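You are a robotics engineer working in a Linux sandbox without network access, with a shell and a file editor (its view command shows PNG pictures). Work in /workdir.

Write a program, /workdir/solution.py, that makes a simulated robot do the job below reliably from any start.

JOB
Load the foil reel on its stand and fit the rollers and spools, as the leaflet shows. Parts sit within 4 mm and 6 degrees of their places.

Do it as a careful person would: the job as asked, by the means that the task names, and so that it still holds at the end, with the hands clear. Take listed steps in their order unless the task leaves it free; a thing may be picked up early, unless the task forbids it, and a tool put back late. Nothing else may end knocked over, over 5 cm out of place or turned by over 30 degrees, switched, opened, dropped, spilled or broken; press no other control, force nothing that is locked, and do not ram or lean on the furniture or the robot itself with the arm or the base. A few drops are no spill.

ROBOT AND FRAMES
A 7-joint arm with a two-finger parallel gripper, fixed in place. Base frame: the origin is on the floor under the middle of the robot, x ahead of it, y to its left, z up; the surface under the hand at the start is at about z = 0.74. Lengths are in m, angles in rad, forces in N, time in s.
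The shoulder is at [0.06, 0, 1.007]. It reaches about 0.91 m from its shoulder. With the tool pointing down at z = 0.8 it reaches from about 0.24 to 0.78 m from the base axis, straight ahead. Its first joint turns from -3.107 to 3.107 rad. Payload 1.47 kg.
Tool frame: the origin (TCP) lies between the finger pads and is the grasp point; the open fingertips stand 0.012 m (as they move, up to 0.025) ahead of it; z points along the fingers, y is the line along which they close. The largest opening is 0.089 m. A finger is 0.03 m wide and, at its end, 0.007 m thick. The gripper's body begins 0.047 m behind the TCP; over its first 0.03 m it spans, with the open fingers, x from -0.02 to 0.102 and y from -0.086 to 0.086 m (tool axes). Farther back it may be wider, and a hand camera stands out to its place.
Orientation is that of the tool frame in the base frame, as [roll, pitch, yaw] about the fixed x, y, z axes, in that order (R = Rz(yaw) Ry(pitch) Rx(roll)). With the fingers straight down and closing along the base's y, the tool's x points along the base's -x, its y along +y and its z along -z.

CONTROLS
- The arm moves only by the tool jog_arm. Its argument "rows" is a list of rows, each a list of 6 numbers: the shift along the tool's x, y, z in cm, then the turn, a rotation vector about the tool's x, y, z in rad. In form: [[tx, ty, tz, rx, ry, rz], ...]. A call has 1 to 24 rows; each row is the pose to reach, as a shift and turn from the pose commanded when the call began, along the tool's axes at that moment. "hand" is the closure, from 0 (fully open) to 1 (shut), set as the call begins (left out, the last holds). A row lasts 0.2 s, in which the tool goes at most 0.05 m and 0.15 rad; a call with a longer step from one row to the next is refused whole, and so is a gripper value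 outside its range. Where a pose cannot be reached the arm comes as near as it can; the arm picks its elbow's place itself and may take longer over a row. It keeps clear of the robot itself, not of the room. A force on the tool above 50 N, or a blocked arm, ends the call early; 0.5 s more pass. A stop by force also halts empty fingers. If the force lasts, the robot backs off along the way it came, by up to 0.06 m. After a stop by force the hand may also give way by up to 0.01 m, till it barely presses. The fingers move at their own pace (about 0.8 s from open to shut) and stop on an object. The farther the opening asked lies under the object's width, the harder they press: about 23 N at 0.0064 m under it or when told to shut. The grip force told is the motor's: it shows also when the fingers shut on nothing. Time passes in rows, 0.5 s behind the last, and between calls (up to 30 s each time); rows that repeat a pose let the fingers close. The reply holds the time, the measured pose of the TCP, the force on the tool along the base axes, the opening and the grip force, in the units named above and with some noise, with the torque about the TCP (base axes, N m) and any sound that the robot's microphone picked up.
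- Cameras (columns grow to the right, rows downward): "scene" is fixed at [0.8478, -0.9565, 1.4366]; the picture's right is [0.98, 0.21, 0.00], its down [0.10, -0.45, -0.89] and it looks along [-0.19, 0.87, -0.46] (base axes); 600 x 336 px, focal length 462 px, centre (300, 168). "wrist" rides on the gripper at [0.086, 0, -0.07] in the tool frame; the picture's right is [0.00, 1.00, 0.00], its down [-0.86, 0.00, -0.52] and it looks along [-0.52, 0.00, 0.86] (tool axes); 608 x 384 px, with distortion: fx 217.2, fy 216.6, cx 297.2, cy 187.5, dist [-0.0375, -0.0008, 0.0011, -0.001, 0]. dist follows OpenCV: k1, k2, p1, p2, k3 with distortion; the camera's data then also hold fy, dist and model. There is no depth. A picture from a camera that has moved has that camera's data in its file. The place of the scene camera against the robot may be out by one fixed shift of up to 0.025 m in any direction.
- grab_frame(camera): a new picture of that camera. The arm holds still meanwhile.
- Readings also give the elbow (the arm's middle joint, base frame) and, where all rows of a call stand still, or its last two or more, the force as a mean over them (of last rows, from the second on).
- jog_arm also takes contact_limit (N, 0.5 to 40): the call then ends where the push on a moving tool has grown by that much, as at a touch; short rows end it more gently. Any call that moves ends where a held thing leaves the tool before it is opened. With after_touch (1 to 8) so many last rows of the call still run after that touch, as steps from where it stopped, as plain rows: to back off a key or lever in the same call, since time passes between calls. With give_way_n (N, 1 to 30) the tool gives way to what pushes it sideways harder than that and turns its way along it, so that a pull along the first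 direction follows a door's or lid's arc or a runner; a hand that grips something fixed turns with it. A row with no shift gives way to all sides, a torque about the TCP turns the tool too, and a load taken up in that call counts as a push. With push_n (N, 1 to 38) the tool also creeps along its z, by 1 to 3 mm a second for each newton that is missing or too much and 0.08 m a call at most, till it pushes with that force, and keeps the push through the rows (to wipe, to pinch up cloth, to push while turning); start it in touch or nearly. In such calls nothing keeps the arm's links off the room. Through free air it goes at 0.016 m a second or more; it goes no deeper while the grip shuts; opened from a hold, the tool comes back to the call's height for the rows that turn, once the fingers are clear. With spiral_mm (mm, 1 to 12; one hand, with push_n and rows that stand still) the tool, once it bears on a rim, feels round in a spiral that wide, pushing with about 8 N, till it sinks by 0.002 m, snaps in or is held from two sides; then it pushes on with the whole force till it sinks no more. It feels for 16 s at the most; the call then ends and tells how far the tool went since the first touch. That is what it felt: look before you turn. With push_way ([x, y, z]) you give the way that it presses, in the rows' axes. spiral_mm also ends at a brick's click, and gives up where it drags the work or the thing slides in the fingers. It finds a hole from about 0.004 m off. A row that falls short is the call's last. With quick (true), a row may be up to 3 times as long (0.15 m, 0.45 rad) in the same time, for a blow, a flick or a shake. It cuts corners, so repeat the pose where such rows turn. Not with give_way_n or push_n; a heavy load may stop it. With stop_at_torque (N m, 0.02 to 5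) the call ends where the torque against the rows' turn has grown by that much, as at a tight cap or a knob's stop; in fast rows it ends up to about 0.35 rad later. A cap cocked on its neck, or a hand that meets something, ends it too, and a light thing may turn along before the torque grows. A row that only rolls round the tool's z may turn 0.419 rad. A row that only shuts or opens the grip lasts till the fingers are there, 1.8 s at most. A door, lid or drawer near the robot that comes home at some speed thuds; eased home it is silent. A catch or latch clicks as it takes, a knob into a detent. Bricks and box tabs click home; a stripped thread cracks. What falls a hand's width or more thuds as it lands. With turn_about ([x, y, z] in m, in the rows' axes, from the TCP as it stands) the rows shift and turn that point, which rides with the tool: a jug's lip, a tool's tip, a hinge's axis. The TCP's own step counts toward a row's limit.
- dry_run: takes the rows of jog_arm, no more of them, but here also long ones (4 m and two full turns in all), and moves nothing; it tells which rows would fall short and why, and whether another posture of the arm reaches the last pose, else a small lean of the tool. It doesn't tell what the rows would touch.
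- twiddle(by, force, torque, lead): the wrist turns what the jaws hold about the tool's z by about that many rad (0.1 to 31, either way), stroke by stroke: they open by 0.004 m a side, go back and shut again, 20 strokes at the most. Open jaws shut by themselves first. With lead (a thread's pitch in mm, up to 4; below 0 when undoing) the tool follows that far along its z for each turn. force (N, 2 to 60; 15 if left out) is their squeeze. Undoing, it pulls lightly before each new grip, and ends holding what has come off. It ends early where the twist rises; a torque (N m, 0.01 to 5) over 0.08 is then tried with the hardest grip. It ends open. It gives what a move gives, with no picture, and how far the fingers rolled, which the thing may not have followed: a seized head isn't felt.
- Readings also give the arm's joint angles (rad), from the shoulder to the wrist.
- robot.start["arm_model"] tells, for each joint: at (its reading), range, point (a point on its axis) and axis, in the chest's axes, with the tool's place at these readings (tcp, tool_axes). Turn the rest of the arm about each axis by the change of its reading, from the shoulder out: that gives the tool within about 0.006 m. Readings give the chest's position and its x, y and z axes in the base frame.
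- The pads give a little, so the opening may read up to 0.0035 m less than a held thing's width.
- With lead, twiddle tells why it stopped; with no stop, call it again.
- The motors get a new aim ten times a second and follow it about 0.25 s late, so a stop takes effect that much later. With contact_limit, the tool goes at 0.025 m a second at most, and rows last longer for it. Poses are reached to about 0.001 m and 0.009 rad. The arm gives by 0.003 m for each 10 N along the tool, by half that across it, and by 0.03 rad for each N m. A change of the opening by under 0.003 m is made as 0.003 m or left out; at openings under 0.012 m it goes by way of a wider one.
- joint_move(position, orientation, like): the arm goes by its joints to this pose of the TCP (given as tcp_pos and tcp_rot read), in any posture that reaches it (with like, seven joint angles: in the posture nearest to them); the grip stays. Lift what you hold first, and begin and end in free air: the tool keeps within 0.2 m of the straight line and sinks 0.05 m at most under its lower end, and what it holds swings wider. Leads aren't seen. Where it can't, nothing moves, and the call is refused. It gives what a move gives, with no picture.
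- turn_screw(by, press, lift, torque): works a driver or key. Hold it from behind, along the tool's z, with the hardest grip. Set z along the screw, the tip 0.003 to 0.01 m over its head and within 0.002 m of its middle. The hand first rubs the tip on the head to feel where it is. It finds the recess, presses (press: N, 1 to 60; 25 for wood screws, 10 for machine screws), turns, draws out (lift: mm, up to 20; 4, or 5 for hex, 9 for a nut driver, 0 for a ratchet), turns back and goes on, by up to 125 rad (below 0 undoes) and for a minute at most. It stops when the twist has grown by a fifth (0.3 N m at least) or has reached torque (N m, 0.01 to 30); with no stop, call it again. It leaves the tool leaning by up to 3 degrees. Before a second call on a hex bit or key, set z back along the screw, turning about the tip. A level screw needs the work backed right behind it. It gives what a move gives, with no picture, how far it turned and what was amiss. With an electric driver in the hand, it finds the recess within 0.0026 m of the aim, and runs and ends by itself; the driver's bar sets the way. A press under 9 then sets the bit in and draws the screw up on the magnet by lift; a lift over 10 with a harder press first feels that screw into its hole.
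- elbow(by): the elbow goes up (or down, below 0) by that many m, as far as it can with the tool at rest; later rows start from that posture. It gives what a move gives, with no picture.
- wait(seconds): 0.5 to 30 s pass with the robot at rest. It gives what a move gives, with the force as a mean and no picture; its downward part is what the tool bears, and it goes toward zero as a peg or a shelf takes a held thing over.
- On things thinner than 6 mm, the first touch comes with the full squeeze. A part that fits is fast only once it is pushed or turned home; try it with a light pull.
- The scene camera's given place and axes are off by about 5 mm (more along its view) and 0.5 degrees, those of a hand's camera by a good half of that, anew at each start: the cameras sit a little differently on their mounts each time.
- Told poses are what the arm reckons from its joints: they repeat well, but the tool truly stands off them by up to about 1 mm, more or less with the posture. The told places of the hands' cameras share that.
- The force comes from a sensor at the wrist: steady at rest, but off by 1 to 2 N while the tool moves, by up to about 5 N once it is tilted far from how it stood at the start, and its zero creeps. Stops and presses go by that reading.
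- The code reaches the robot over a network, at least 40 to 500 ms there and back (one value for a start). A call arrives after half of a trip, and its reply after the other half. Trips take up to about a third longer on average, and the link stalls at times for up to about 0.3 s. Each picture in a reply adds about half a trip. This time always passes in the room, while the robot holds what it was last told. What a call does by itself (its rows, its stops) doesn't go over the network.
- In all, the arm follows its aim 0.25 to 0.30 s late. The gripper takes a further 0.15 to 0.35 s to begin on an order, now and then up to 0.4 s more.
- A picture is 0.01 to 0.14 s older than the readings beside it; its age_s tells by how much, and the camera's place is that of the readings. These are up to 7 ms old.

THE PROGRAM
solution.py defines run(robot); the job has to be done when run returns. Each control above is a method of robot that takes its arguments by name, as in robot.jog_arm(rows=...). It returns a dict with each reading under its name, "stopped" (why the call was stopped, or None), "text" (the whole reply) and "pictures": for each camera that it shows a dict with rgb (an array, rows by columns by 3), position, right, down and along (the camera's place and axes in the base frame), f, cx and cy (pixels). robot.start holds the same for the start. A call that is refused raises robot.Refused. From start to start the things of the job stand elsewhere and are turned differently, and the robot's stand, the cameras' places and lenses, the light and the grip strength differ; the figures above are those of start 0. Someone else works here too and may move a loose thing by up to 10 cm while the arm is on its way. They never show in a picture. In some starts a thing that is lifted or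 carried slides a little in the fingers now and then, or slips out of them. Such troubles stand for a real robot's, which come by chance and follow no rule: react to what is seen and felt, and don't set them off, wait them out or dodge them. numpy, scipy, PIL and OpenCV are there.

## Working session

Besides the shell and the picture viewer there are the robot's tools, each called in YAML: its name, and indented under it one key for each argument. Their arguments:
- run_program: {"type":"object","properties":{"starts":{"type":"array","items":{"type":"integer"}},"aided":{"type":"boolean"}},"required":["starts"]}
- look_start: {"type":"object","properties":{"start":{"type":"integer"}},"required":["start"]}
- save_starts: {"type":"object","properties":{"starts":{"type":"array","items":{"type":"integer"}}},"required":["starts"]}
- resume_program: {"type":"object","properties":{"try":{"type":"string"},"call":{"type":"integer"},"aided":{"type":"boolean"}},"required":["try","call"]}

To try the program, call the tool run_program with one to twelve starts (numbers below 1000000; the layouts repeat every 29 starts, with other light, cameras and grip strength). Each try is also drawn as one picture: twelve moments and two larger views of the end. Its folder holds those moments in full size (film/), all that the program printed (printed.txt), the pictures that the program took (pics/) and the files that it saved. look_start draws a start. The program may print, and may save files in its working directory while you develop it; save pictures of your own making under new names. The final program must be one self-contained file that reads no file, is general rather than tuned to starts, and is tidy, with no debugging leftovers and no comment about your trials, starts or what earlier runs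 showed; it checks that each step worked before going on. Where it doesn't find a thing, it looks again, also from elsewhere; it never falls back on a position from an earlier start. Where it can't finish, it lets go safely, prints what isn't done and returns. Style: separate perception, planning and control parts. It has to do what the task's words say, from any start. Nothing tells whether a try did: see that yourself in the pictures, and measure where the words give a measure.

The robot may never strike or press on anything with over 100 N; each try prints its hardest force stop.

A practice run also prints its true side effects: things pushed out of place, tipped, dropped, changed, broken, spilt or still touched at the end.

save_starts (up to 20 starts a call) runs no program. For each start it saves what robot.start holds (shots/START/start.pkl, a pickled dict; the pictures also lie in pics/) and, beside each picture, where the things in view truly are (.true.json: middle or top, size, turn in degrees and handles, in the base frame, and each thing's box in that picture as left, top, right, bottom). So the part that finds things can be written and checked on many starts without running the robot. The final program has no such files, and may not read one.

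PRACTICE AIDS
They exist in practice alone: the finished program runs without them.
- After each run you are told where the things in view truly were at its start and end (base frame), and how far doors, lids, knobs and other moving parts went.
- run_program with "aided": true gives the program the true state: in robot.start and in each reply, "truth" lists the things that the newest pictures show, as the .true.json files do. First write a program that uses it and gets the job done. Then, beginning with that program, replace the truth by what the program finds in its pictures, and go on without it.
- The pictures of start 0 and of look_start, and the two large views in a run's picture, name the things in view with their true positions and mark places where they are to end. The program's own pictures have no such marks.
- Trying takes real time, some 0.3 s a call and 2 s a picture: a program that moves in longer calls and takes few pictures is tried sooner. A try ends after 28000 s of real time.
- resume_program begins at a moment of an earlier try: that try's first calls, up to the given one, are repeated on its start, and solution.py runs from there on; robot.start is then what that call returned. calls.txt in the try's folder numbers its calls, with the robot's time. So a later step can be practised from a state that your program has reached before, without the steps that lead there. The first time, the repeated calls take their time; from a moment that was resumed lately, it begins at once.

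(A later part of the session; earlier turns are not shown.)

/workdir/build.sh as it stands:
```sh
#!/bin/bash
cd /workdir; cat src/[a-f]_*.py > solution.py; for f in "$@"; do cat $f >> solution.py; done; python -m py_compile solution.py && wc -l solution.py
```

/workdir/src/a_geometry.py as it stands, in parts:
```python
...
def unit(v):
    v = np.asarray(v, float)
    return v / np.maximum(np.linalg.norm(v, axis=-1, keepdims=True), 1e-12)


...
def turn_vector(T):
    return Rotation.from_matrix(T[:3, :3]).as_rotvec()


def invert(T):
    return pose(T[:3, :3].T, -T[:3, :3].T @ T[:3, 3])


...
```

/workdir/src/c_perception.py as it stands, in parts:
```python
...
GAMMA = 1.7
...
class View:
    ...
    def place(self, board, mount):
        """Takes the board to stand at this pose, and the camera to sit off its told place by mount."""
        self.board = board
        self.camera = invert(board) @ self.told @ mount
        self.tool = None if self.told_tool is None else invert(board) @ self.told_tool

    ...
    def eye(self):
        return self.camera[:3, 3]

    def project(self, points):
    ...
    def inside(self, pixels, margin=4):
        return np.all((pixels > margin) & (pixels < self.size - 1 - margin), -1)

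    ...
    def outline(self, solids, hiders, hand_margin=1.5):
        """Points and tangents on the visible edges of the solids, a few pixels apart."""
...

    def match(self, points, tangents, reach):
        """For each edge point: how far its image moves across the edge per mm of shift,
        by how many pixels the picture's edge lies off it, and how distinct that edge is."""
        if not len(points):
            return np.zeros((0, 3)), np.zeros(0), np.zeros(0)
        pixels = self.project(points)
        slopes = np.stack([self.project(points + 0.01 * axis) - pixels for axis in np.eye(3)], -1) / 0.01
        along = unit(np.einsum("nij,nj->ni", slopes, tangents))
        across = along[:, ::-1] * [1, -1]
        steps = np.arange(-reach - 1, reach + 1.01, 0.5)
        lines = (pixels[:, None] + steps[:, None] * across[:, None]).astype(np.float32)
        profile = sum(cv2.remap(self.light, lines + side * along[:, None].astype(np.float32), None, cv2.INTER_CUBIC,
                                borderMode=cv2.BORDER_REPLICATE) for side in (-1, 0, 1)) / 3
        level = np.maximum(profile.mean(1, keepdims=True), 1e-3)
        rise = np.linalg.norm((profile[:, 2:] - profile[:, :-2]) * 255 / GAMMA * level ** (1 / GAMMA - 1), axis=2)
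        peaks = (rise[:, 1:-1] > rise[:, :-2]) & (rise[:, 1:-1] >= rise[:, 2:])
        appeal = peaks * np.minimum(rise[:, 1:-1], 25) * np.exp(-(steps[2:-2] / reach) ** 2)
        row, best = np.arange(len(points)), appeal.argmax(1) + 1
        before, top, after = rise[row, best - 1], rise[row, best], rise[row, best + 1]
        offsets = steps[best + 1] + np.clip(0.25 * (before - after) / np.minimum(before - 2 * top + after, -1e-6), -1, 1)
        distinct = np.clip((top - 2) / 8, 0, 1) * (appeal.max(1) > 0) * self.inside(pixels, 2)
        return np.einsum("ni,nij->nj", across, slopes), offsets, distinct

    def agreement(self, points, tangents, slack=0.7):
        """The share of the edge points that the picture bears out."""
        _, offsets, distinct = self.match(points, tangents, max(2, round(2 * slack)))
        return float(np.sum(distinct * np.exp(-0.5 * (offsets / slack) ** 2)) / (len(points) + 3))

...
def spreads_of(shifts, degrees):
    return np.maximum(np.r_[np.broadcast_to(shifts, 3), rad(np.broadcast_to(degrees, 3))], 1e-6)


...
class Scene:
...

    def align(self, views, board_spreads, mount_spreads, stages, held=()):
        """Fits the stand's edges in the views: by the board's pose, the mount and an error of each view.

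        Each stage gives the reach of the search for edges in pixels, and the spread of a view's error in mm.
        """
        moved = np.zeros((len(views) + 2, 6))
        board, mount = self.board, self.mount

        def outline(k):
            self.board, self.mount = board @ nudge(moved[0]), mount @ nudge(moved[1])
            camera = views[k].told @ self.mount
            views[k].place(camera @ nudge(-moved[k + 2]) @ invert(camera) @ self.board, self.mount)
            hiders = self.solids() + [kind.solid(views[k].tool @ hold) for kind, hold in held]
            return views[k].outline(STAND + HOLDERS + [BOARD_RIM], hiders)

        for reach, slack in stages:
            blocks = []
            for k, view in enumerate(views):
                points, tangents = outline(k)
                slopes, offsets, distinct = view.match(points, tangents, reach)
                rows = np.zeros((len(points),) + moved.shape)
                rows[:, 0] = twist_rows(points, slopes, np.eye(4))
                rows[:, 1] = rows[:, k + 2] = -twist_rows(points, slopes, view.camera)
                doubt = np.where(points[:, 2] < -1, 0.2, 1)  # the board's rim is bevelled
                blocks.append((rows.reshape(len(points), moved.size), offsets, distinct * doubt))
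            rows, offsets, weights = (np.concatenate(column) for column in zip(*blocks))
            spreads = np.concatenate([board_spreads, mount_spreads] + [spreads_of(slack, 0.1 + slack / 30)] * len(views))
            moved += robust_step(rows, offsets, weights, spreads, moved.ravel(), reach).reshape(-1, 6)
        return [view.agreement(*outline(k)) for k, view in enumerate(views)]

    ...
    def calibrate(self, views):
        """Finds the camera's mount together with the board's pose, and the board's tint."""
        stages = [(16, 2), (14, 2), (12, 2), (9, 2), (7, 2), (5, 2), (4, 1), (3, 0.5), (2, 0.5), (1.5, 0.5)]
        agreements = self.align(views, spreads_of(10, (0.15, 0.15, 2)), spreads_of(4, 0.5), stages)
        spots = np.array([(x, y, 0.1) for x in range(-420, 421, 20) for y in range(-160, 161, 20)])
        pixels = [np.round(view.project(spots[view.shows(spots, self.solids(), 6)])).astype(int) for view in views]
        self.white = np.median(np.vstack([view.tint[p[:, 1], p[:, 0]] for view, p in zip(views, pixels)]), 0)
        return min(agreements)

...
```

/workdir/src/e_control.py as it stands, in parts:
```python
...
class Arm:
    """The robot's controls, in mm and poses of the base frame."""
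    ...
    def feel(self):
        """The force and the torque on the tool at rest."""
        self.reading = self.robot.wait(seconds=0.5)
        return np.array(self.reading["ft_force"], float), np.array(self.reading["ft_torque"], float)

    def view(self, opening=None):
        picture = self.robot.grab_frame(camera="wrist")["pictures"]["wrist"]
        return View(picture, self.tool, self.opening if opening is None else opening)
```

```bash
cd /workdir; cat tcal.py show.py tplan.py tscene.py; ls runs; ls runs/* | head -60
```

```text
from show import *
np.set_printoptions(precision=2,suppress=True,linewidth=200)
six=lambda T: np.r_[T[:3,3],np.degrees(turn_vector(T))]
run='runs/007_start3'; st=pickle.load(open('shots/3/start.pkl','rb'))
rng=np.random.default_rng(1)
for trial in range(8):
    sc=Scene(); first=View(st['pictures']['wrist'],tool_pose(st)); views=[first]+[loadv(run,n,sc) for n in (1,2,3,4)]
    E=nudge(np.r_[rng.normal(0,3,3),rad(rng.normal(0,.3,3))]*(trial>0))
    for v in views: v.told=v.told@E
    sc.find_board(first)
    for p in sc.parts: p.pose=p.cradle
    t=time.time(); a=sc.calibrate(views); print(six(E)[:3],round(a,2),six(E@sc.mount),six(sc.board),round(time.time()-t,1))
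    if trial==0:
        pickle.dump((sc.board,sc.mount,sc.white),open(f'{run}/cal.pkl','wb'))
        for v in views: print('   ',six(invert(v.tool)@invert(sc.board)@v.told_tool))
# show.py run out scale cols view[:x0,y0,x1,y1]...  draws the model over saved views
from tscene import *
def loadv(run,n,sc):
    pic,tool,op=pickle.load(open(f'{run}/v{n:03d}.pkl','rb')); v=View(pic,tool,op); v.rgb=pic['rgb']; return v
def scene_of(run):
    sc=Scene(); sc.board,sc.mount,sc.white=pickle.load(open(f'{run}/cal.pkl','rb'))
    for p in sc.parts: p.pose=p.cradle
    return sc
def draw(v,solids,hiders,box_=(0,0,608,384),sc=1,margin=1.5):
    x0,y0,x1,y1=box_
    im=cv2.resize((255*(v.rgb[y0:y1,x0:x1,::-1]/255.)**.8).astype(np.uint8),None,fx=sc,fy=sc,interpolation=cv2.INTER_CUBIC)
    if solids:
        P,T=v.outline(solids,hiders,margin)
        for u in v.project(P): cv2.circle(im,(int((u[0]-x0+.5)*sc),int((u[1]-y0+.5)*sc)),0 if sc<3 else 1,(0,255,0),-1)
    return im
def sheet(ims,cols,out='v/a.png'):
    h=max(i.shape[0] for i in ims); w=max(i.shape[1] for i in ims)
    ims=[np.pad(i,((0,h-i.shape[0]),(0,w-i.shape[1]),(0,0))) for i in ims]
    while len(ims)%cols: ims.append(np.zeros_like(ims[0]))
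    cv2.imwrite(out,np.vstack([np.hstack(ims[k:k+cols]) for k in range(0,len(ims),cols)]))
if __name__=='__main__':
    run=sys.argv[1]; sc=scene_of(run); ims=[]
    for n in sys.argv[3:]:
        v=loadv(run,int(n),sc); sc.register(v); ims.append(draw(v,STAND+HOLDERS+[p.solid() for p in sc.parts if p.pose is not None],sc.solids()))
    sheet(ims,int(sys.argv[2]))
from tscene import *
def desc(m): 
    z=m.tool[:3,2]; x=m.tool[:3,0]
    return f"z{z.round(2).tolist()} x{x.round(1).tolist()} q{m.joints[[1,3,4,5,6]].round(1).tolist()} c{m.cost:.1f} g{m.gape:.0f}"
V='-v' in sys.argv
for i in map(int,[a for a in sys.argv[1:] if a!='-v']):
    st,ts,th=load(i); sc=Scene(); sc.board=ts.board; sc.parts=ts.parts
    P=Planner(Kinematics(st),sc); s=f'layout {i}:'; t0=time.time()
    here=Move(invert(sc.board)@tool_pose(st),np.array(st['joint angles']))
    def go(m,cloud,room,name):
        global here,s
        if m is None: s+=f' [{name} NOPOSE]'; return
        r=P.route(here,m,cloud,room)
        if r is None: s+=f' [{name} NOROUTE]'
        elif V: print('    route',name,round(np.linalg.norm(r[0].tool[:3,3]-here.tool[:3,3])),len(r[1]),round(np.linalg.norm(r[2].tool[:3,3]-m.tool[:3,3])))
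        here=m
    def off(m,d):
        T=shift(d)@m.tool; return Move(T,P.kinematics.track(P.in_base([T]),[m.joints])[0][0])
    room=P.room()
    for tg,az,el,d in [((-20,10,30),180,45,220),((-20,10,30),270,80,220),((-20,10,30),0,50,220),((-20,10,30),90,50,230),((290,10,0),30,70,270),((330,10,0),200,65,270)]:
        w=np.array([np.cos(rad(el))*np.cos(rad(az)),np.cos(rad(el))*np.sin(rad(az)),-np.sin(rad(el))])
        m=P.lookout(np.array(tg,float),w,d,here.joints,hand_cloud(89),room)
        if V and m: m.gape=0; print('  look',desc(m),(m.tool@P.kinematics.camera)[:3,2].round(2),m.tool[:3,3].round())
        go(m,hand_cloud(89),room,'look')
    for p in sc.parts:
        if p.pose is None: p.pose=p.seat; continue
        for rep in range(2):
            t=time.time(); r=P.plan(p); rel=r is None; n=p.kind.name[-6:]
            if rel: r=P.relocation(p)
            if V or rel: print(' ',i,n,'RELOC' if rel else '',f'{time.time()-t:.1f}s', 'NONE' if r is None else f'G{r[0].cost:.1f} {r[0].hold[:3,3].round().tolist()}{r[0].hold[:3,2].round(1).tolist()} | {desc(r[1])} | {desc(r[2])}',flush=True)
            if r is None: s+=f' {n}:NONE'; break
            g,a,b=r; s+=f' {n[-3:]}:{g.cost+a.cost+b.cost:.1f}'
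            go(off(a,-P.STAND_OFF*a.tool[:3,2]),hand_cloud(a.gape),P.room(),n+' to')
            here=off(a,P.LIFT*Z); go(off(b,P.LIFT*Z if rel else -p.run*p.way),np.vstack([hand_cloud(g.width),apply(g.hold,p.kind.cloud)]),P.room(p),n+' carry')
            here=off(b,-P.STAND_OFF*b.tool[:3,2]); p.pose=b.tool@g.hold
            if not rel: break
    print(s,f'{time.time()-t0:.0f}s',flush=True)
import sys,pickle,json,time,os
for f in ('a_geometry','b_models','c_perception','d_planning'):
    if os.path.exists(f'src/{f}.py'): exec(compile(open(f'src/{f}.py').read(),f'src/{f}.py','exec'))
def things(i):
    th=[]
    for c in ('scene','wrist'):
        for t in json.load(open(f'shots/{i}/pics/000_{c}.true.json'))['things']:
            if not any(u['name']==t['name'] and u['centre']==t['centre'] for u in th): th.append(t)
    return th
def true_board(th):
    b=[t for t in th if 'cork' in t['name']][0]
    R=turn(rad(b['yaw']-90)*Z)
    return shift(1000*np.array(b['centre']))@R@shift(186.2,101.8,-30)
class TS: pass
def load(i):
    th=things(i); st=pickle.load(open(f'shots/{i}/start.pkl','rb'))
    sc=TS(); sc.board=true_board(th); sc.parts=job_parts(); Bi=invert(sc.board)
    for p in sc.parts: p.pose=p.cradle
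    sp=[p for p in sc.parts if p.kind is SPOOL]
    for t in th:
        c=1000*np.array(t['centre']); y=rad(t['yaw']+90); d=np.array([np.cos(y),np.sin(y),0])
        if 'spool' in t['name'] and sp: sp.pop(0).pose=Bi@frame(c,Z if t['tilt']<45 or t['tilt']>135 else d,Z)
        if 'pin' in t['name']: sc.parts[5].pose=Bi@frame(c,d,Z)
    return st,sc,th
002_start1
004_start3
005_start3
006_start3
007_start3
runs/002_start1:
pics

runs/004_start3:
calls.txt
film
film.png
leaf0.pkl
leaf0.png
leaf1.pkl
leaf1.png
leaf2.pkl
leaf2.png
leaf3.pkl
leaf3.png
pics
printed.txt
sc.pkl
sc.png
solution.py

runs/005_start3:
c1.pkl
c1.png
c2a.pkl
c2a.png
c2b.pkl
c2b.png
c2c.pkl
c2c.png
calls.txt
ck.pkl
ck.png
ck2.pkl
ck2.png
col.pkl
col.png
col2.pkl
col2.png
film
film.png
pics
pin.pkl
pin.png
printed.txt
re.pkl
re.png
ro.pkl
ro.png
ro2.pkl
ro2.png
solution.py
sp.pkl
sp.png
st0.pkl
st0.png
st1.pkl
st1.png
st2.pkl
st2.png
```

View /workdir/start0/pics/000_scene.png

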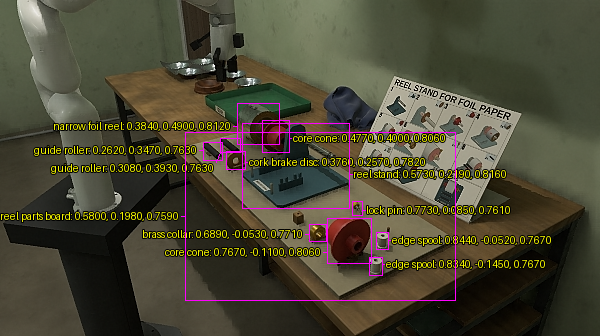

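View /workdir/start0/pics/000_wrist.png

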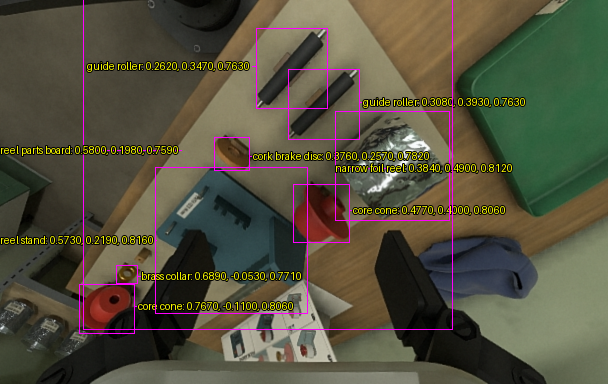

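```bash
cd /workdir; export OMP_NUM_THREADS=1 OPENBLAS_NUM_THREADS=1
python - <<'E'
import re
p='src/c_perception.py'; s=open(p).read()
old=s[s.index("    def match(self, points"):s.index("    def agreement(self")]
new='''    def scan(self, points, tangents, reach):
        """For each edge point: how far its image moves across the edge per mm of shift,
        and how steeply the picture changes at every half pixel across the edge, out to the reach."""
        pixels = self.project(points)
        slopes = np.stack([self.project(points + 0.01 * axis) - pixels for axis in np.eye(3)], -1) / 0.01
        along = unit(np.einsum("nij,nj->ni", slopes, tangents))
        across = along[:, ::-1] * [1, -1]
        lines = (pixels[:, None] + np.arange(-reach - 1, reach + 1.01, 0.5)[:, None] * across[:, None]).astype(np.float32)
        profile = sum(cv2.remap(self.light, lines + side * along[:, None].astype(np.float32), None, cv2.INTER_CUBIC,
                                borderMode=cv2.BORDER_REPLICATE) for side in (-1, 0, 1)) / 3
        level = np.maximum(profile.mean(1, keepdims=True), 1e-3)
        rise = np.linalg.norm((profile[:, 2:] - profile[:, :-2]) * 255 / GAMMA * level ** (1 / GAMMA - 1), axis=2)
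        return np.einsum("ni,nij->nj", across, slopes), rise

    def match(self, points, tangents, reach):
        """For each edge point: its slopes, by how many pixels the picture's edge lies off it, and how distinct that is."""
        if not len(points):
            return np.zeros((0, 3)), np.zeros(0), np.zeros(0)
        slopes, rise = self.scan(points, tangents, reach)
        steps = np.arange(-reach, reach + 0.01, 0.5)
        peaks = (rise[:, 1:-1] > rise[:, :-2]) & (rise[:, 1:-1] >= rise[:, 2:])
        appeal = peaks * np.minimum(rise[:, 1:-1], 25) * np.exp(-(steps / reach) ** 2)
        row, best = np.arange(len(points)), appeal.argmax(1)
        before, top, after = (rise[row, best + k] for k in range(3))
        offsets = steps[best] + np.clip(0.25 * (before - after) / np.minimum(before - 2 * top + after, -1e-6), -1, 1)
        return slopes, offsets, np.clip((top - 2) / 8, 0, 1) * (appeal.max(1) > 0) * self.inside(self.project(points), 2)

    def best_shift(self, points, tangents, shifts, reach):
        """Of the shifts, the one that puts most of the edge points on edges in the picture."""
        if not len(points):
            return np.zeros(3)
        slopes, rise = self.scan(points, tangents, reach)
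        ridge = np.clip(rise - ndimage.uniform_filter1d(rise, 13, axis=1), 0, 6)
        cells = np.clip(np.round(2 * (shifts @ slopes.T + reach) + 1), 0, rise.shape[1] - 1).astype(int)
        return shifts[ridge[np.arange(len(points)), cells].sum(1).argmax()]

'''
s=s.replace(old,new)
s=s.replace('''    def align(self, views, board_spreads, mount_spreads, stages, held=()):
        """Fits the stand's edges in the views: by the board's pose, the mount and an error of each view.

        Each stage gives the reach of the search for edges in pixels, and the spread of a view's error in mm.
        """''','''    def align(self, views, board_spreads, mount_spreads, stages, held=(), astray=0):
        """Fits the stand's edges in the views: by the board's pose, the mount and an error of each view.

        Each stage gives the reach of the search for edges in pixels, and the spread of a view's error in mm;
        astray is how many mm the stand may at first show off its place.
        """''')
s=s.replace('''        for reach, slack in stages:
            blocks = []''','''        for k, view in enumerate(views if astray else ()):
            shifts = astray * np.array(list(itertools.product(*[np.linspace(-1, 1, count) for count in (29, 29, 5)])))
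            edges, axes = outline(k), view.camera[:3, :3]
            moved[k + 2, :3] = -view.best_shift(*edges, shifts * [1, 1, 0.6] @ axes.T, 2 * astray) @ axes
        for reach, slack in stages:
            blocks = []''')
s=s.replace('''        stages = [(16, 2), (14, 2), (12, 2), (9, 2), (7, 2), (5, 2), (4, 1), (3, 0.5), (2, 0.5), (1.5, 0.5)]
        agreements = self.align(views, spreads_of(10, (0.15, 0.15, 2)), spreads_of(4, 0.5), stages)''','''        stages = [(4, 4), (4, 3), (3, 2), (3, 1), (2, 0.5), (2, 0.5), (1.5, 0.5)]
        agreements = self.align(views, spreads_of(10, (0.15, 0.15, 2)), spreads_of(4, 0.5), stages, astray=20)''')
open(p,'w').write(s)
E
sed -i 's/range(8)/range(14)/' tcal.py; python tcal.py
```

```text
[0. 0. 0.] 0.71 [-0.04 -2.35 -4.32  0.2   0.03  0.07] [403.44 304.76 750.98  -0.02   0.01 -45.01] 2.3
    [-0.27 -0.06  0.19 -0.    0.01  0.01]
    [-0.28  0.01 -0.    0.02 -0.02 -0.03]
    [ 0.13 -0.11 -0.2   0.02  0.01  0.  ]
    [ 0.15  0.24  0.1  -0.06 -0.02 -0.01]
    [ 0.19 -0.08 -0.06  0.03  0.01  0.01]
[-1.61  1.74  1.09] 0.3 [-1.22 -1.47 -4.71  0.1   0.08  0.01] [403.77 305.48 752.47   0.01   0.   -44.87] 1.6
[-2.21 -0.49 -1.45] 0.71 [-0.06 -2.35 -4.35  0.2   0.03  0.07] [403.39 304.75 751.02  -0.03   0.03 -45.01] 1.6
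[-2.35 -0.77  0.02] 0.71 [ 0.03 -2.27 -4.32  0.22  0.01  0.1 ] [403.44 304.84 750.99   0.03   0.03 -45.04] 1.5
[-8.13 -5.67 -0.52] 0.71 [-0.14 -2.42 -4.32  0.19  0.05  0.06] [403.47 304.79 750.98  -0.02   0.01 -44.99] 1.7
[ 6.35 -3.34 -1.13] 0.71 [ 0.26 -2.38 -4.16  0.22 -0.02  0.13] [403.33 304.81 750.76  -0.     0.09 -45.08] 1.7
[-1.54 -4.94  0.5 ] 0.71 [-0.11 -2.54 -4.24  0.18  0.05  0.03] [403.48 304.71 750.88  -0.07  -0.   -44.97] 1.7
[-0.22 -2.83 -0.29] 0.71 [-0.06 -2.43 -4.28  0.19  0.04  0.06] [403.46 304.77 750.93  -0.03   0.01 -45.  ] 1.7
[1.78 2.67 0.96] 0.71 [-0.08 -2.32 -4.34  0.2   0.04  0.06] [403.5  304.79 751.03  -0.    -0.01 -45.  ] 1.8
[ 2.64 -3.22  2.74] 0.71 [-0.01 -2.54 -4.16  0.18  0.04  0.05] [403.51 304.72 750.79  -0.06   0.   -44.99] 1.7
[ 0.16  0.82 -2.95] 0.47 [-1.54 -0.9  -7.77  0.17  0.16 -0.09] [401.9  305.32 754.53  -0.04  -0.03 -44.82] 1.7
[ 0.71  2.28 -4.95] 0.71 [-0.06 -2.2  -4.47  0.21  0.03  0.08] [403.38 304.8  751.16   0.     0.03 -45.02] 1.6
[-2.43  2.26  0.76] 0.71 [-0.13 -2.41 -4.34  0.18  0.05  0.04] [403.39 304.72 751.    -0.06   0.02 -44.98] 1.7
[-0.33 -1.34  2.33] 0.71 [-0.12 -2.54 -4.24  0.17  0.05  0.03] [403.48 304.68 750.88  -0.09  -0.01 -44.96] 2.5
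```

```bash
cd /workdir; export OMP_NUM_THREADS=1 OPENBLAS_NUM_THREADS=1
python - <<'E'
p='src/c_perception.py'; s=open(p).read()
s=s.replace('''        agreements = self.align(views, spreads_of(10, (0.15, 0.15, 2)), spreads_of(4, 0.5), stages, astray=20)
''','''        for astray in (20, 10, 10, 14):
            agreements = self.align(views, spreads_of(10, (0.15, 0.15, 2)), spreads_of(4, 0.5), stages, astray=astray)
            if astray < 20 and min(agreements) > 0.6:
                break
''')
open(p,'w').write(s)
E
sed -i 's/range(14)/range(24)/' tcal.py; python tcal.py
```

```text
[0. 0. 0.] 0.71 [-0.02 -2.31 -4.38  0.2   0.02  0.08] [403.38 304.76 751.05  -0.02   0.03 -45.02] 3.3
    [-0.27 -0.1   0.19  0.01  0.01  0.02]
    [-0.23  0.   -0.03  0.02 -0.01 -0.03]
    [ 0.14 -0.1  -0.21  0.01  0.02  0.  ]
    [ 0.14  0.26  0.11 -0.05 -0.02 -0.01]
    [ 0.21 -0.07 -0.06  0.02 -0.    0.02]
[-1.61  1.74  1.09] 0.71 [-0.06 -2.27 -4.43  0.2   0.02  0.07] [403.37 304.77 751.1   -0.02   0.03 -45.02] 3.2
[-2.21 -0.49 -1.45] 0.71 [-0.02 -2.31 -4.38  0.2   0.02  0.08] [403.37 304.76 751.04  -0.02   0.04 -45.02] 3.2
[-2.35 -0.77  0.02] 0.71 [ 0.   -2.29 -4.38  0.21  0.02  0.09] [403.38 304.77 751.04  -0.01   0.04 -45.03] 3.6
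[-8.13 -5.67 -0.52] 0.71 [-0.03 -2.31 -4.39  0.2   0.02  0.08] [403.38 304.76 751.05  -0.02   0.03 -45.02] 5.0
[ 6.35 -3.34 -1.13] 0.71 [ 0.03 -2.31 -4.36  0.21  0.01  0.09] [403.36 304.77 751.01  -0.02   0.05 -45.04] 3.1
[-1.54 -4.94  0.5 ] 0.71 [-0.05 -2.34 -4.38  0.2   0.03  0.07] [403.38 304.75 751.04  -0.03   0.03 -45.01] 4.5
[-0.22 -2.83 -0.29] 0.71 [-0.03 -2.32 -4.38  0.2   0.02  0.08] [403.38 304.76 751.05  -0.02   0.03 -45.02] 3.8
[1.78 2.67 0.96] 0.71 [-0.03 -2.31 -4.39  0.2   0.02  0.08] [403.39 304.76 751.05  -0.02   0.03 -45.02] 4.5
[ 2.64 -3.22  2.74] 0.71 [-0.04 -2.33 -4.38  0.2   0.03  0.07] [403.38 304.75 751.04  -0.03   0.03 -45.02] 3.9
[ 0.16  0.82 -2.95] 0.71 [-0.13 -2.24 -4.52  0.2   0.04  0.06] [403.35 304.75 751.21  -0.03   0.02 -45.  ] 3.0
[ 0.71  2.28 -4.95] 0.71 [-0.01 -2.29 -4.39  0.2   0.02  0.08] [403.37 304.77 751.05  -0.02   0.04 -45.03] 3.3
[-2.43  2.26  0.76] 0.71 [-0.04 -2.33 -4.38  0.2   0.03  0.07] [403.37 304.75 751.04  -0.03   0.03 -45.02] 3.8
[-0.33 -1.34  2.33] 0.71 [-0.05 -2.34 -4.38  0.2   0.03  0.07] [403.38 304.75 751.04  -0.03   0.03 -45.01] 3.0
[ 2.65  2.04 -1.92] 0.71 [-0.01 -2.3  -4.38  0.2   0.02  0.08] [403.37 304.76 751.05  -0.02   0.04 -45.03] 3.0
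[ 2.63  0.77 -0.28] 0.71 [-0.04 -2.32 -4.39  0.2   0.03  0.07] [403.38 304.76 751.05  -0.02   0.03 -45.02] 3.1
[-0.42  0.1  -4.28] 0.71 [-0.02 -2.31 -4.38  0.2   0.02  0.08] [403.37 304.76 751.05  -0.02   0.04 -45.03] 3.1
[-0.38  2.01  3.66] 0.71 [-0.05 -2.34 -4.38  0.2   0.03  0.07] [403.38 304.75 751.04  -0.03   0.03 -45.01] 3.0
[ 5.26 -0.33 -2.07] 0.71 [-0.01 -2.31 -4.38  0.2   0.02  0.08] [403.37 304.76 751.04  -0.02   0.04 -45.03] 2.9
[ 0.1   0.04 -2.14] 0.71 [-0.02 -2.31 -4.38  0.2   0.02  0.08] [403.37 304.75 751.05  -0.02   0.04 -45.02] 3.1
[ 4.57 -4.57 -7.4 ] 0.71 [ 0.   -2.29 -4.38  0.21  0.02  0.09] [403.37 304.77 751.04  -0.01   0.04 -45.03] 3.1
[-3.75  1.77 -2.52] 0.71 [-0.03 -2.31 -4.39  0.2   0.02  0.08] [403.38 304.76 751.06  -0.02   0.03 -45.02] 3.1
[-1.22  0.83 -0.53] 0.71 [-0.05 -2.32 -4.39  0.2   0.03  0.07] [403.39 304.75 751.06  -0.03   0.03 -45.01] 3.1
[ 0.02 -3.37 -3.28] 0.71 [-0.01 -2.31 -4.38  0.2   0.02  0.08] [403.36 304.76 751.03  -0.02   0.04 -45.03] 4.3
```

```bash
cd /workdir; ./build.sh dev.py
```

```text
1576 solution.py
```

run_program:
  starts: [3]

```text
start 3: the program crashed; ended at 290 s after 122 calls; force stops 0; side effects: reel paper is still touched; picture: runs/008_start3/film.png
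truly, at the start (base frame, m): cork brake disc middle [0.2, 0.364, 0.782], turned 45.0 degrees; core cone middle [0.3, 0.506, 0.806], turned 101.0 degrees; core cone middle [0.591, -0.004, 0.806], turned 169.0 degrees; narrow foil reel middle [0.207, 0.596, 0.812], turned 45.0 degrees; brass collar middle [0.513, 0.053, 0.771], turned 45.0 degrees; lock pin middle [0.754, 0.091, 0.761], turned -100.0 degrees; guide roller middle [0.131, 0.499, 0.763], turned -135.0 degrees; edge spool middle [0.515, 0.163, 0.767], turned -133.0 degrees; guide roller middle [0.085, 0.453, 0.763], turned -135.0 degrees; edge spool middle [0.482, 0.095, 0.767], turned -136.0 degrees
truly, at the end (base frame, m): core cone middle [0.41, 0.41, 0.846], turned 44.0 degrees; core cone middle [0.589, -0.005, 0.806], turned -140.0 degrees; narrow foil reel middle [0.577, 0.251, 0.826], turned -54.0 degrees; brass collar middle [0.513, 0.053, 0.771], turned 45.0 degrees; lock pin middle [0.755, 0.094, 0.761], turned -100.0 degrees; guide roller middle [0.131, 0.499, 0.763], turned -135.0 degrees; edge spool middle [0.515, 0.163, 0.767], turned -133.0 degrees; guide roller middle [0.085, 0.453, 0.763], turned -135.0 degrees; edge spool middle [0.482, 0.096, 0.767], turned -135.0 degrees; reel parts board middle [0.403, 0.304, 0.759], turned -45.0 degrees; reel stand middle [0.396, 0.325, 0.816], turned -45.0 degrees; reel stand leaflet middle [0.772, 0.356, 0.873], turned -42.0 degrees
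ree=True push=[0.14 0.14 0.  ] torque=[-0.05 -0.05 -0.  ] off=[184.55   0.02   0.03] text=None
    insert left=169.7 free=True push=[ 0.14  0.   -0.3 ] torque=[-0.04 -0.07  0.01] off=[169.7    0.17  -0.17] text=None
    insert left=156.19 free=True push=[ 0.14 -0.    0.1 ] torque=[-0.02 -0.05  0.01] off=[156.19   0.39  -0.27] text=None
    insert left=111.15 free=True push=[ 0.07 -0.49 -0.5 ] torque=[-0.04 -0.03 -0.  ] off=[111.15   0.35  -0.27] text=None
    insert left=65.97 free=True push=[ 0.21 -0.07 -0.3 ] torque=[-0.01 -0.03 -0.  ] off=[65.97  0.16  0.13] text=None
    insert left=20.85 free=True push=[ 0.21 -1.77 -0.8 ] torque=[-0.06 -0.01 -0.02] off=[20.85  0.46 -0.38] text=None
    insert left=8.19 free=True push=[ 0.28 -0.    0.  ] torque=[-0.01 -0.03  0.01] off=[ 8.19  0.12 -0.08] text=None
    insert left=0.06 free=True push=[ 3.89 -0.21 -0.1 ] torque=[-0.06 -0.03 -0.04] off=[ 0.06 -0.09 -0.08] text=None
    opening 83.6 -> 83.9 F=0.1
  view 14 t=256
    register d=[ 0.28 -0.13  0.06 -0.04  0.07 -0.03]
    check core cone at=[-70.64  80.3   94.72   1.    -0.     0.  ] d=[ 0.16 -0.   -0.28] agree=0.85
    seated error=[-0.28  0.    0.16 -0.08  0.1  -0.  ]
== foil reel 2.1s G0.9 [29.57 45.75 44.79 -0.64  0.   -0.77] take z[-0.77  0.   -0.64] x[-0.64  0.    0.77] c0.3 leave z[-0.77  0.   -0.64] x[-0.64  0.    0.77] c1.4
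    opening 44.5 -> 43.9 F=0.2
  view 15 t=266
    register d=[ 0.13  0.07  0.03 -0.01  0.02 -0.  ]
    check foil reel at=[-345.29   67.82   60.5     1.      0.      0.  ] d=[ 0.72 -0.05  0.22] agree=0.82
    opening 20.5 -> 27.6 F=21.1
    lifted opening=26.0 force=[ 0.1 -1.1 -0.8] q=[ 0.93  0.39  0.11  2.08  1.2   0.87 -2.24]
  view 16 t=289
    register d=[ 0.62 -0.    0.35 -0.06  0.02  0.02]
    held d=None agree=0.11 t=1.26
Traceback (most recent call last):
  File "solution.py", line 1534, in run
    Job(robot).run()
    ~~~~~~~~~~~~~~^^
  File "solution.py", line 1530, in run
    self.fit(part)
    ~~~~~~~~^^^^^^
  File "solution.py", line 1521, in fit
    self.seat(part, leave)
    ~~~~~~~~~^^^^^^^^^^^^^
  File "solution.py", line 1492, in seat
    seated = self.aim(leave)
  File "solution.py", line 1449, in aim
    raise Setback("it does not show in the hand")
<run_path>.Setback: it does not show in the hand
```

```bash
cd /workdir; cat runs/008_start3/printed.txt | cut -c1-220; python show.py runs/008_start3 2 15 16
```

```text
    swing [0.37 0.03 0.   2.3  0.75 0.95 0.06] [ 0.64  0.03 -0.27  2.3   0.76  0.96  0.06] [-0.67  0.84 -0.12 -0.05 -0.1   0.4 ]
  view 1 t=7
  view 2 t=10
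    swing [ 1.09  0.   -0.    2.57  0.87 -0.05 -0.  ] [ 0.87  0.    0.22  2.57  0.85 -0.05  0.02] [-0.26  0.29  0.49 -0.16 -0.04  0.11]
  view 3 t=15
  view 4 t=24
    calibrate agree=0.7 mount=[ 0.12 -2.25 -4.58  0.21 -0.01  0.07] board=[403.35 304.7  751.19  -0.02   0.04 -45.02] white=[ 0.03 -0.23  4.85]
  view 5 t=33
    register d=[ 0.36  0.06 -0.29 -0.03  0.03  0.02]
  view 6 t=37
    register d=[ 0.01 -0.43  0.28  0.03  0.02 -0.01]
    check cork brake disc at=[-186.23 -101.77   29.8     1.     -0.      0.01] d=[-0.03  0.03 -0.2 ] agree=0.74
    check core cone at=[-215.61   70.12   53.9     1.     -0.     -0.  ] d=[-0.11 -0.08 -0.1 ] agree=0.75
    check foil reel at=[-346.01   67.87   60.28    1.     -0.      0.  ] d=[-0.61  0.07  0.28] agree=0.79
    check core cone at=[350.57 -85.06  53.98  -1.     0.    -0.  ] d=[-0.03 -0.06 -0.02] agree=0.73
    check brass collar at=[255.06 -99.95  18.81   1.    -0.01  -0.  ] d=[-0.04 -0.25 -0.19] agree=0.67
    check guide roller at=[-330.93  -54.43   10.58    1.      0.     -0.  ] d=[-0.63 -0.23 -0.42] agree=0.74
    check guide roller at=[-330.98 -119.53   10.59    1.      0.      0.  ] d=[-0.68 -0.23 -0.41] agree=0.8
    search lock pin at=[398.38  97.38   7.85   0.82   0.56  -0.07] t=3.06
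    search edge spool at=[179.18 -19.85  15.12  -0.01  -0.01   1.  ] t=17.11
    search edge spool at=[203.04 -92.07  14.96  -0.01   0.01   1.  ] t=12.41
== cork brake disc 0.9s G1.6 [12.    0.   10.83  1.    0.    0.  ] take z[ 0.01 -0.   -1.  ] x[ 1.   -0.    0.01] c0.0 leave z[-0.  0. -1.] x[-1.  0.  0.] c1.0
    opening 76.0 -> 75.9 F=0.0
  view 7 t=77
    register d=[ 0.17  0.74 -0.4  -0.01 -0.06 -0.02]
    check cork brake disc at=[-186.22 -101.76   29.51    1.     -0.     -0.  ] d=[ 0.02  0.02 -0.29] agree=0.67
    opening 52.0 -> 59.6 F=16.6
    lifted opening=59.6 force=[-0.4  0.1  0.1] q=[1.13 0.02 0.1  2.51 0.01 0.62 2.  ]
  view 8 t=101
    register d=[ 0.54 -0.18 -0.12  0.01 -0.06  0.01]
    held d=[ 1.02  0.53 -0.19 -0.    0.52  0.24] agree=0.74 t=0.03
  view 9 t=105
    register d=[ 0.5   0.04  0.01  0.02 -0.05  0.  ]
    held d=[-0.97  1.18  0.14  0.    0.02  0.02] agree=0.75 t=0.03
    insert left=192.0 free=True push=[ 0.21 -0.07 -0.  ] torque=[-0.01 -0.02 -0.  ] off=[192.    -0.19  -0.58] text=None
    insert left=178.14 free=True push=[-0.07  1.06  0.5 ] torque=[ 0.01 -0.03 -0.02] off=[178.14   0.23   0.13] text=None
    insert left=163.51 free=True push=[0.14 1.56 0.1 ] torque=[ 0.01 -0.02 -0.02] off=[163.51   0.29  -0.17] text=None
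    insert left=118.89 free=True push=[ 0.28 -0.14  0.3 ] torque=[-0.01 -0.02 -0.  ] off=[118.89   0.49  -0.45] text=None
    insert left=73.63 free=True push=[ 0.07 -0.78  0.6 ] torque=[-0.04 -0.01  0.02] off=[73.63  0.89 -0.43] text=None
    insert left=28.94 free=True push=[0.21 0.21 0.4 ] torque=[-0.05 -0.02  0.01] off=[28.94  1.02 -0.41] text=None
    insert left=7.94 free=True push=[ 0.35 -0.07  0.2 ] torque=[-0.01 -0.01 -0.  ] off=[ 7.94  0.37 -0.61] text=None
    insert left=1.08 free=True push=[ 3.75 -0.49  1.  ] torque=[-0.02 -0.06 -0.09] off=[ 1.08  0.58 -0.6 ] text=None
    opening 69.0 -> 68.1 F=0.0
    STOP stopped in row 5: the force on the tool changed by as much as was asked; the commanded pose now lies on the row's line, as far along as the tool got [1.9, -2.0, 1.8]
  view 10 t=163
    register d=[ 0.15 -0.27  0.23  0.02  0.03  0.01]
    check cork brake disc at=None d=None agree=0.75
    seated error=None
== core cone 0.8s G1.3 [15.05  0.   10.66 -1.    0.    0.  ] take z[-0.  0. -1.] x[-1.  0.  0.] c0.0 leave z[ 0. -0. -1.] x[-1. -0. -0.] c0.0
    opening 89.0 -> 88.3 F=0.0
  view 11 t=170
    register d=[ 0.24 -0.41  0.15  0.    0.03  0.03]
    check core cone at=[-215.75   69.26   54.21    1.      0.01   -0.  ] d=[-0.14 -0.85  0.31] agree=0.81
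    opening 66.6 -> 74.3 F=21.5
    lifted opening=74.3 force=[-0.1  0.3 -1.8] q=[ 1.05  0.42  0.06  1.86 -0.04  0.86 -1.23]
    swing [ 0.48  0.32  0.    1.63  0.    1.2  -1.88] [ 0.49  0.31 -0.    1.63  0.    1.19 -1.87] [ 1.85  0.84 -0.09 -0.24 -0.06  0.08]
  view 12 t=193
    register d=[ 0.64 -0.11 -0.05  0.04 -0.01 -0.05]
    held d=[-0.39  0.79  0.2   0.    0.41  0.03] agree=0.84 t=0.05
  view 13 t=197
    register d=[ 0.59 -0.15 -0.12  0.03 -0.02 -0.05]
    held d=[ 0.79 -0.12  0.37 -0.    0.1   0.  ] agree=0.82 t=0.05
    insert left=184.55 free=True push=[0.14 0.14 0.  ] torque=[-0.05 -0.05 -0.  ] off=[184.55   0.02   0.03] text=None
    insert left=169.7 free=True push=[ 0.14  0.   -0.3 ] torque=[-0.04 -0.07  0.01] off=[169.7    0.17  -0.17] text=None
    insert left=156.19 free=True push=[ 0.14 -0.    0.1 ] torque=[-0.02 -0.05  0.01] off=[156.19   0.39  -0.27] text=None
    insert left=111.15 free=True push=[ 0.07 -0.49 -0.5 ] torque=[-0.04 -0.03 -0.  ] off=[111.15   0.35  -0.27] text=None
    insert left=65.97 free=True push=[ 0.21 -0.07 -0.3 ] torque=[-0.01 -0.03 -0.  ] off=[65.97  0.16  0.13] text=None
    insert left=20.85 free=True push=[ 0.21 -1.77 -0.8 ] torque=[-0.06 -0.01 -0.02] off=[20.85  0.46 -0.38] text=None
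    insert left=8.19 free=True push=[ 0.28 -0.    0.  ] torque=[-0.01 -0.03  0.01] off=[ 8.19  0.12 -0.08] text=None
    insert left=0.06 free=True push=[ 3.89 -0.21 -0.1 ] torque=[-0.06 -0.03 -0.04] off=[ 0.06 -0.09 -0.08] text=None
    opening 83.6 -> 83.9 F=0.1
  view 14 t=256
    register d=[ 0.28 -0.13  0.06 -0.04  0.07 -0.03]
    check core cone at=[-70.64  80.3   94.72   1.    -0.     0.  ] d=[ 0.16 -0.   -0.28] agree=0.85
    seated error=[-0.28  0.    0.16 -0.08  0.1  -0.  ]
== foil reel 2.1s G0.9 [29.57 45.75 44.79 -0.64  0.   -0.77] take z[-0.77  0.   -0.64] x[-0.64  0.    0.77] c0.3 leave z[-0.77  0.   -0.64] x[-0.64  0.    0.77] c1.4
    opening 44.5 -> 43.9 F=0.2
  view 15 t=266
    register d=[ 0.13  0.07  0.03 -0.01  0.02 -0.  ]
    check foil reel at=[-345.29   67.82   60.5     1.      0.      0.  ] d=[ 0.72 -0.05  0.22] agree=0.82
    opening 20.5 -> 27.6 F=21.1
    lifted opening=26.0 force=[ 0.1 -1.1 -0.8] q=[ 0.93  0.39  0.11  2.08  1.2   0.87 -2.24]
  view 16 t=289
    register d=[ 0.62 -0.    0.35 -0.06  0.02  0.02]
    held d=None agree=0.11 t=1.26
Traceback (most recent call last):
  File "solution.py", line 1534, in run
    Job(robot).run()
    ~~~~~~~~~~~~~~^^
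  File "solution.py", line 1530, in run
    self.fit(part)
    ~~~~~~~~^^^^^^
  File "solution.py", line 1521, in fit
    self.seat(part, leave)
    ~~~~~~~~~^^^^^^^^^^^^^
  File "solution.py", line 1492, in seat
    seated = self.aim(leave)
  File "solution.py", line 1449, in aim
    raise Setback("it does not show in the hand")
<run_path>.Setback: it does not show in the hand
```

View /workdir/runs/008_start3/film.png

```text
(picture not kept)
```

```bash
cd /workdir; cat runs/008_start3/calls.txt | cut -c1-150 | sed -n 20,125p; python show.py runs/008_start3 2 8 10 14 15
```

```text
20 72.8 s joint_move
21 75.5 s joint_move
22 76.9 s jog_arm
23 77.3 s grab_frame
24 78.7 s jog_arm
25 79.7 s jog_arm
26 80.8 s jog_arm
27 84.7 s jog_arm
28 86.9 s jog_arm
29 88.2 s wait
30 90.2 s jog_arm
31 91.8 s jog_arm
32 95.2 s joint_move
33 98.5 s joint_move
34 100.8 s jog_arm
35 101.2 s grab_frame
36 102.7 s jog_arm
37 103.7 s jog_arm
38 104.9 s jog_arm
39 105.4 s grab_frame
40 106.8 s jog_arm
41 107.9 s jog_arm
42 109.0 s jog_arm
43 110.4 s wait
44 116.1 s jog_arm
45 117.5 s wait
46 123.2 s jog_arm
47 124.5 s wait
48 130.3 s jog_arm
49 131.6 s wait
50 136.3 s jog_arm
51 137.7 s wait
52 142.2 s jog_arm
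53 143.5 s wait
54 148.0 s jog_arm
55 149.4 s wait
56 152.2 s jog_arm
57 153.7 s wait
58 157.8 s jog_arm
59 159.2 s wait
60 160.9 s jog_arm
61 162.7 s jog_arm
62 163.1 s grab_frame
63 165.6 s jog_arm
64 167.6 s jog_arm
65 169.0 s joint_move
66 170.3 s jog_arm
67 170.7 s grab_frame
68 172.1 s jog_arm
69 173.3 s jog_arm
70 174.6 s jog_arm
71 178.3 s jog_arm
72 180.6 s jog_arm
73 181.9 s wait
74 183.8 s jog_arm
75 186.8 s jog_arm
76 189.4 s joint_move
77 193.1 s jog_arm
78 193.4 s grab_frame
79 194.8 s jog_arm
80 195.9 s jog_arm
81 197.0 s jog_arm
82 197.4 s grab_frame
83 198.8 s jog_arm
84 199.9 s jog_arm
85 201.0 s jog_arm
86 202.4 s wait
87 208.1 s jog_arm
88 209.4 s wait
89 215.1 s jog_arm
90 216.4 s wait
91 222.1 s jog_arm
92 223.5 s wait
93 228.2 s jog_arm
94 229.6 s wait
95 234.2 s jog_arm
96 235.7 s wait
97 240.3 s jog_arm
98 241.7 s wait
99 243.8 s jog_arm
100 245.2 s wait
101 249.5 s jog_arm
102 250.9 s wait
103 252.6 s jog_arm
104 255.7 s jog_arm
105 256.0 s grab_frame
106 260.2 s jog_arm
107 262.5 s jog_arm
108 264.9 s joint_move
109 266.3 s jog_arm
110 266.7 s grab_frame
111 268.1 s jog_arm
112 269.2 s jog_arm
113 270.3 s jog_arm
114 273.9 s jog_arm
115 275.7 s jog_arm
116 277.1 s wait
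117 279.9 s jog_arm
118 282.5 s jog_arm
119 284.4 s joint_move
120 286.3 s joint_move
121 289.3 s jog_arm
122 289.7 s grab_frame
```

View /workdir/v/a.png

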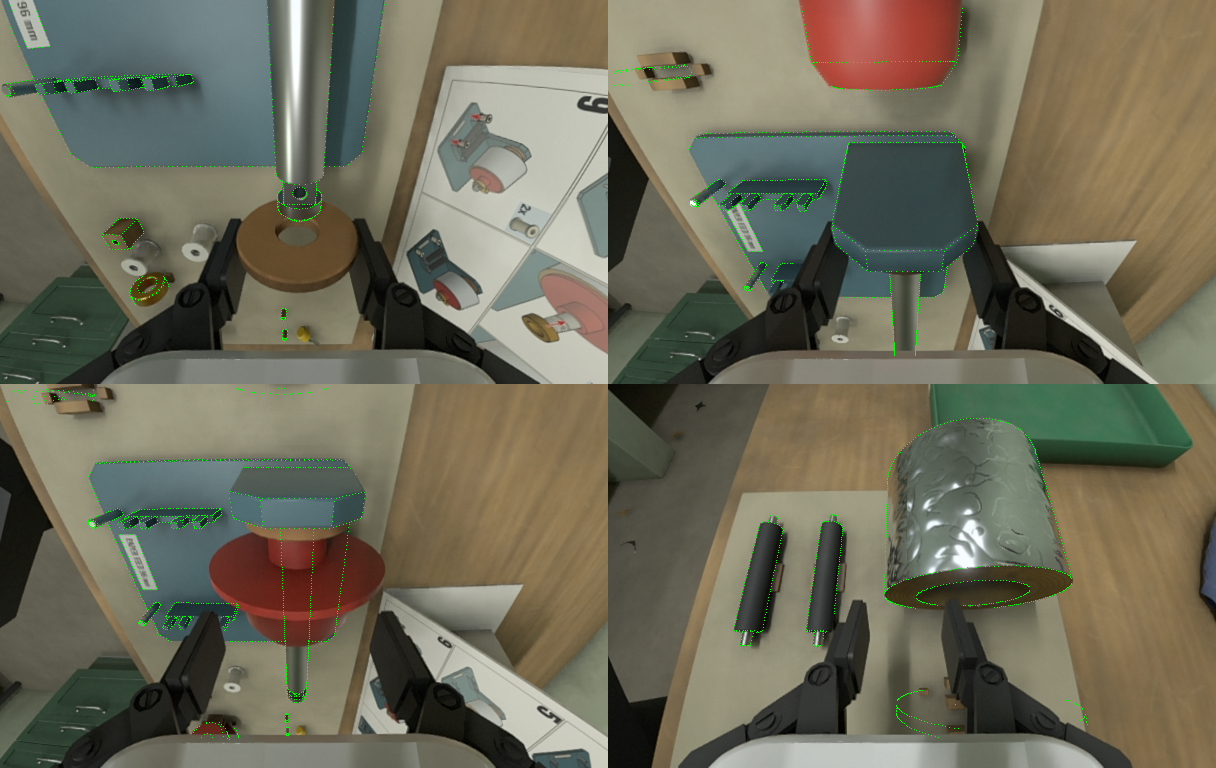

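```bash
cd /workdir; cat > ex2.py <<'E'

def run(robot):
    np.set_printoptions(precision=2, suppress=True, linewidth=200)
    print(sorted(robot.start.keys()))
    import os; print(os.getcwd(), os.path.exists('/workdir/shots/3/start.pkl'))
    arm = Arm(robot)
    def six(T): return np.r_[T[:3, 3], np.degrees(turn_vector(T))]
    def show(s):
        f, t = arm.feel(); print(s, six(invert(T0) @ arm.tool), f, t, round(arm.opening, 1), arm.reading['grasp_force'])
    T0 = arm.tool
    show('start')
    up = T0[:3, :3].T @ Z
    arm.reading = robot.jog_arm(rows=[[*(up * k * 0.3), 0, 0, 0] for k in range(1, 11)]); show('lifted')
    arm.reading = robot.jog_arm(rows=[[*(-up * k * 0.3), 0, 0, 0] for k in range(1, 11)]); show('down')
    arm.reading = robot.jog_arm(rows=[[0]*6], hand=0.5); show('open')
    arm.reading = robot.jog_arm(rows=[[0, 0, -k*0.5, 0, 0, 0] for k in range(1, 11)]); show('back')
    T0 = arm.tool
    for k in range(3):
        arm.reading = robot.jog_arm(rows=[[0]*6]); print('zero', six(invert(T0) @ arm.tool))
    for d in [0.02]*8 + [-0.02]*8:
        arm.reading = robot.jog_arm(rows=[[0, d, 0, 0, 0, 0]]); print('y', d*10, six(invert(T0) @ arm.tool))
    for d in [0.1]*2 + [-0.1]*2 + [1, -1]:
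        arm.reading = robot.jog_arm(rows=[[d, 0, 0, 0, 0, 0]]); print('x', d*10, six(invert(T0) @ arm.tool))
        show('   wait')
    print(arm.reading['text'])
E
./build.sh ex2.py
```

```text
1559 solution.py
```

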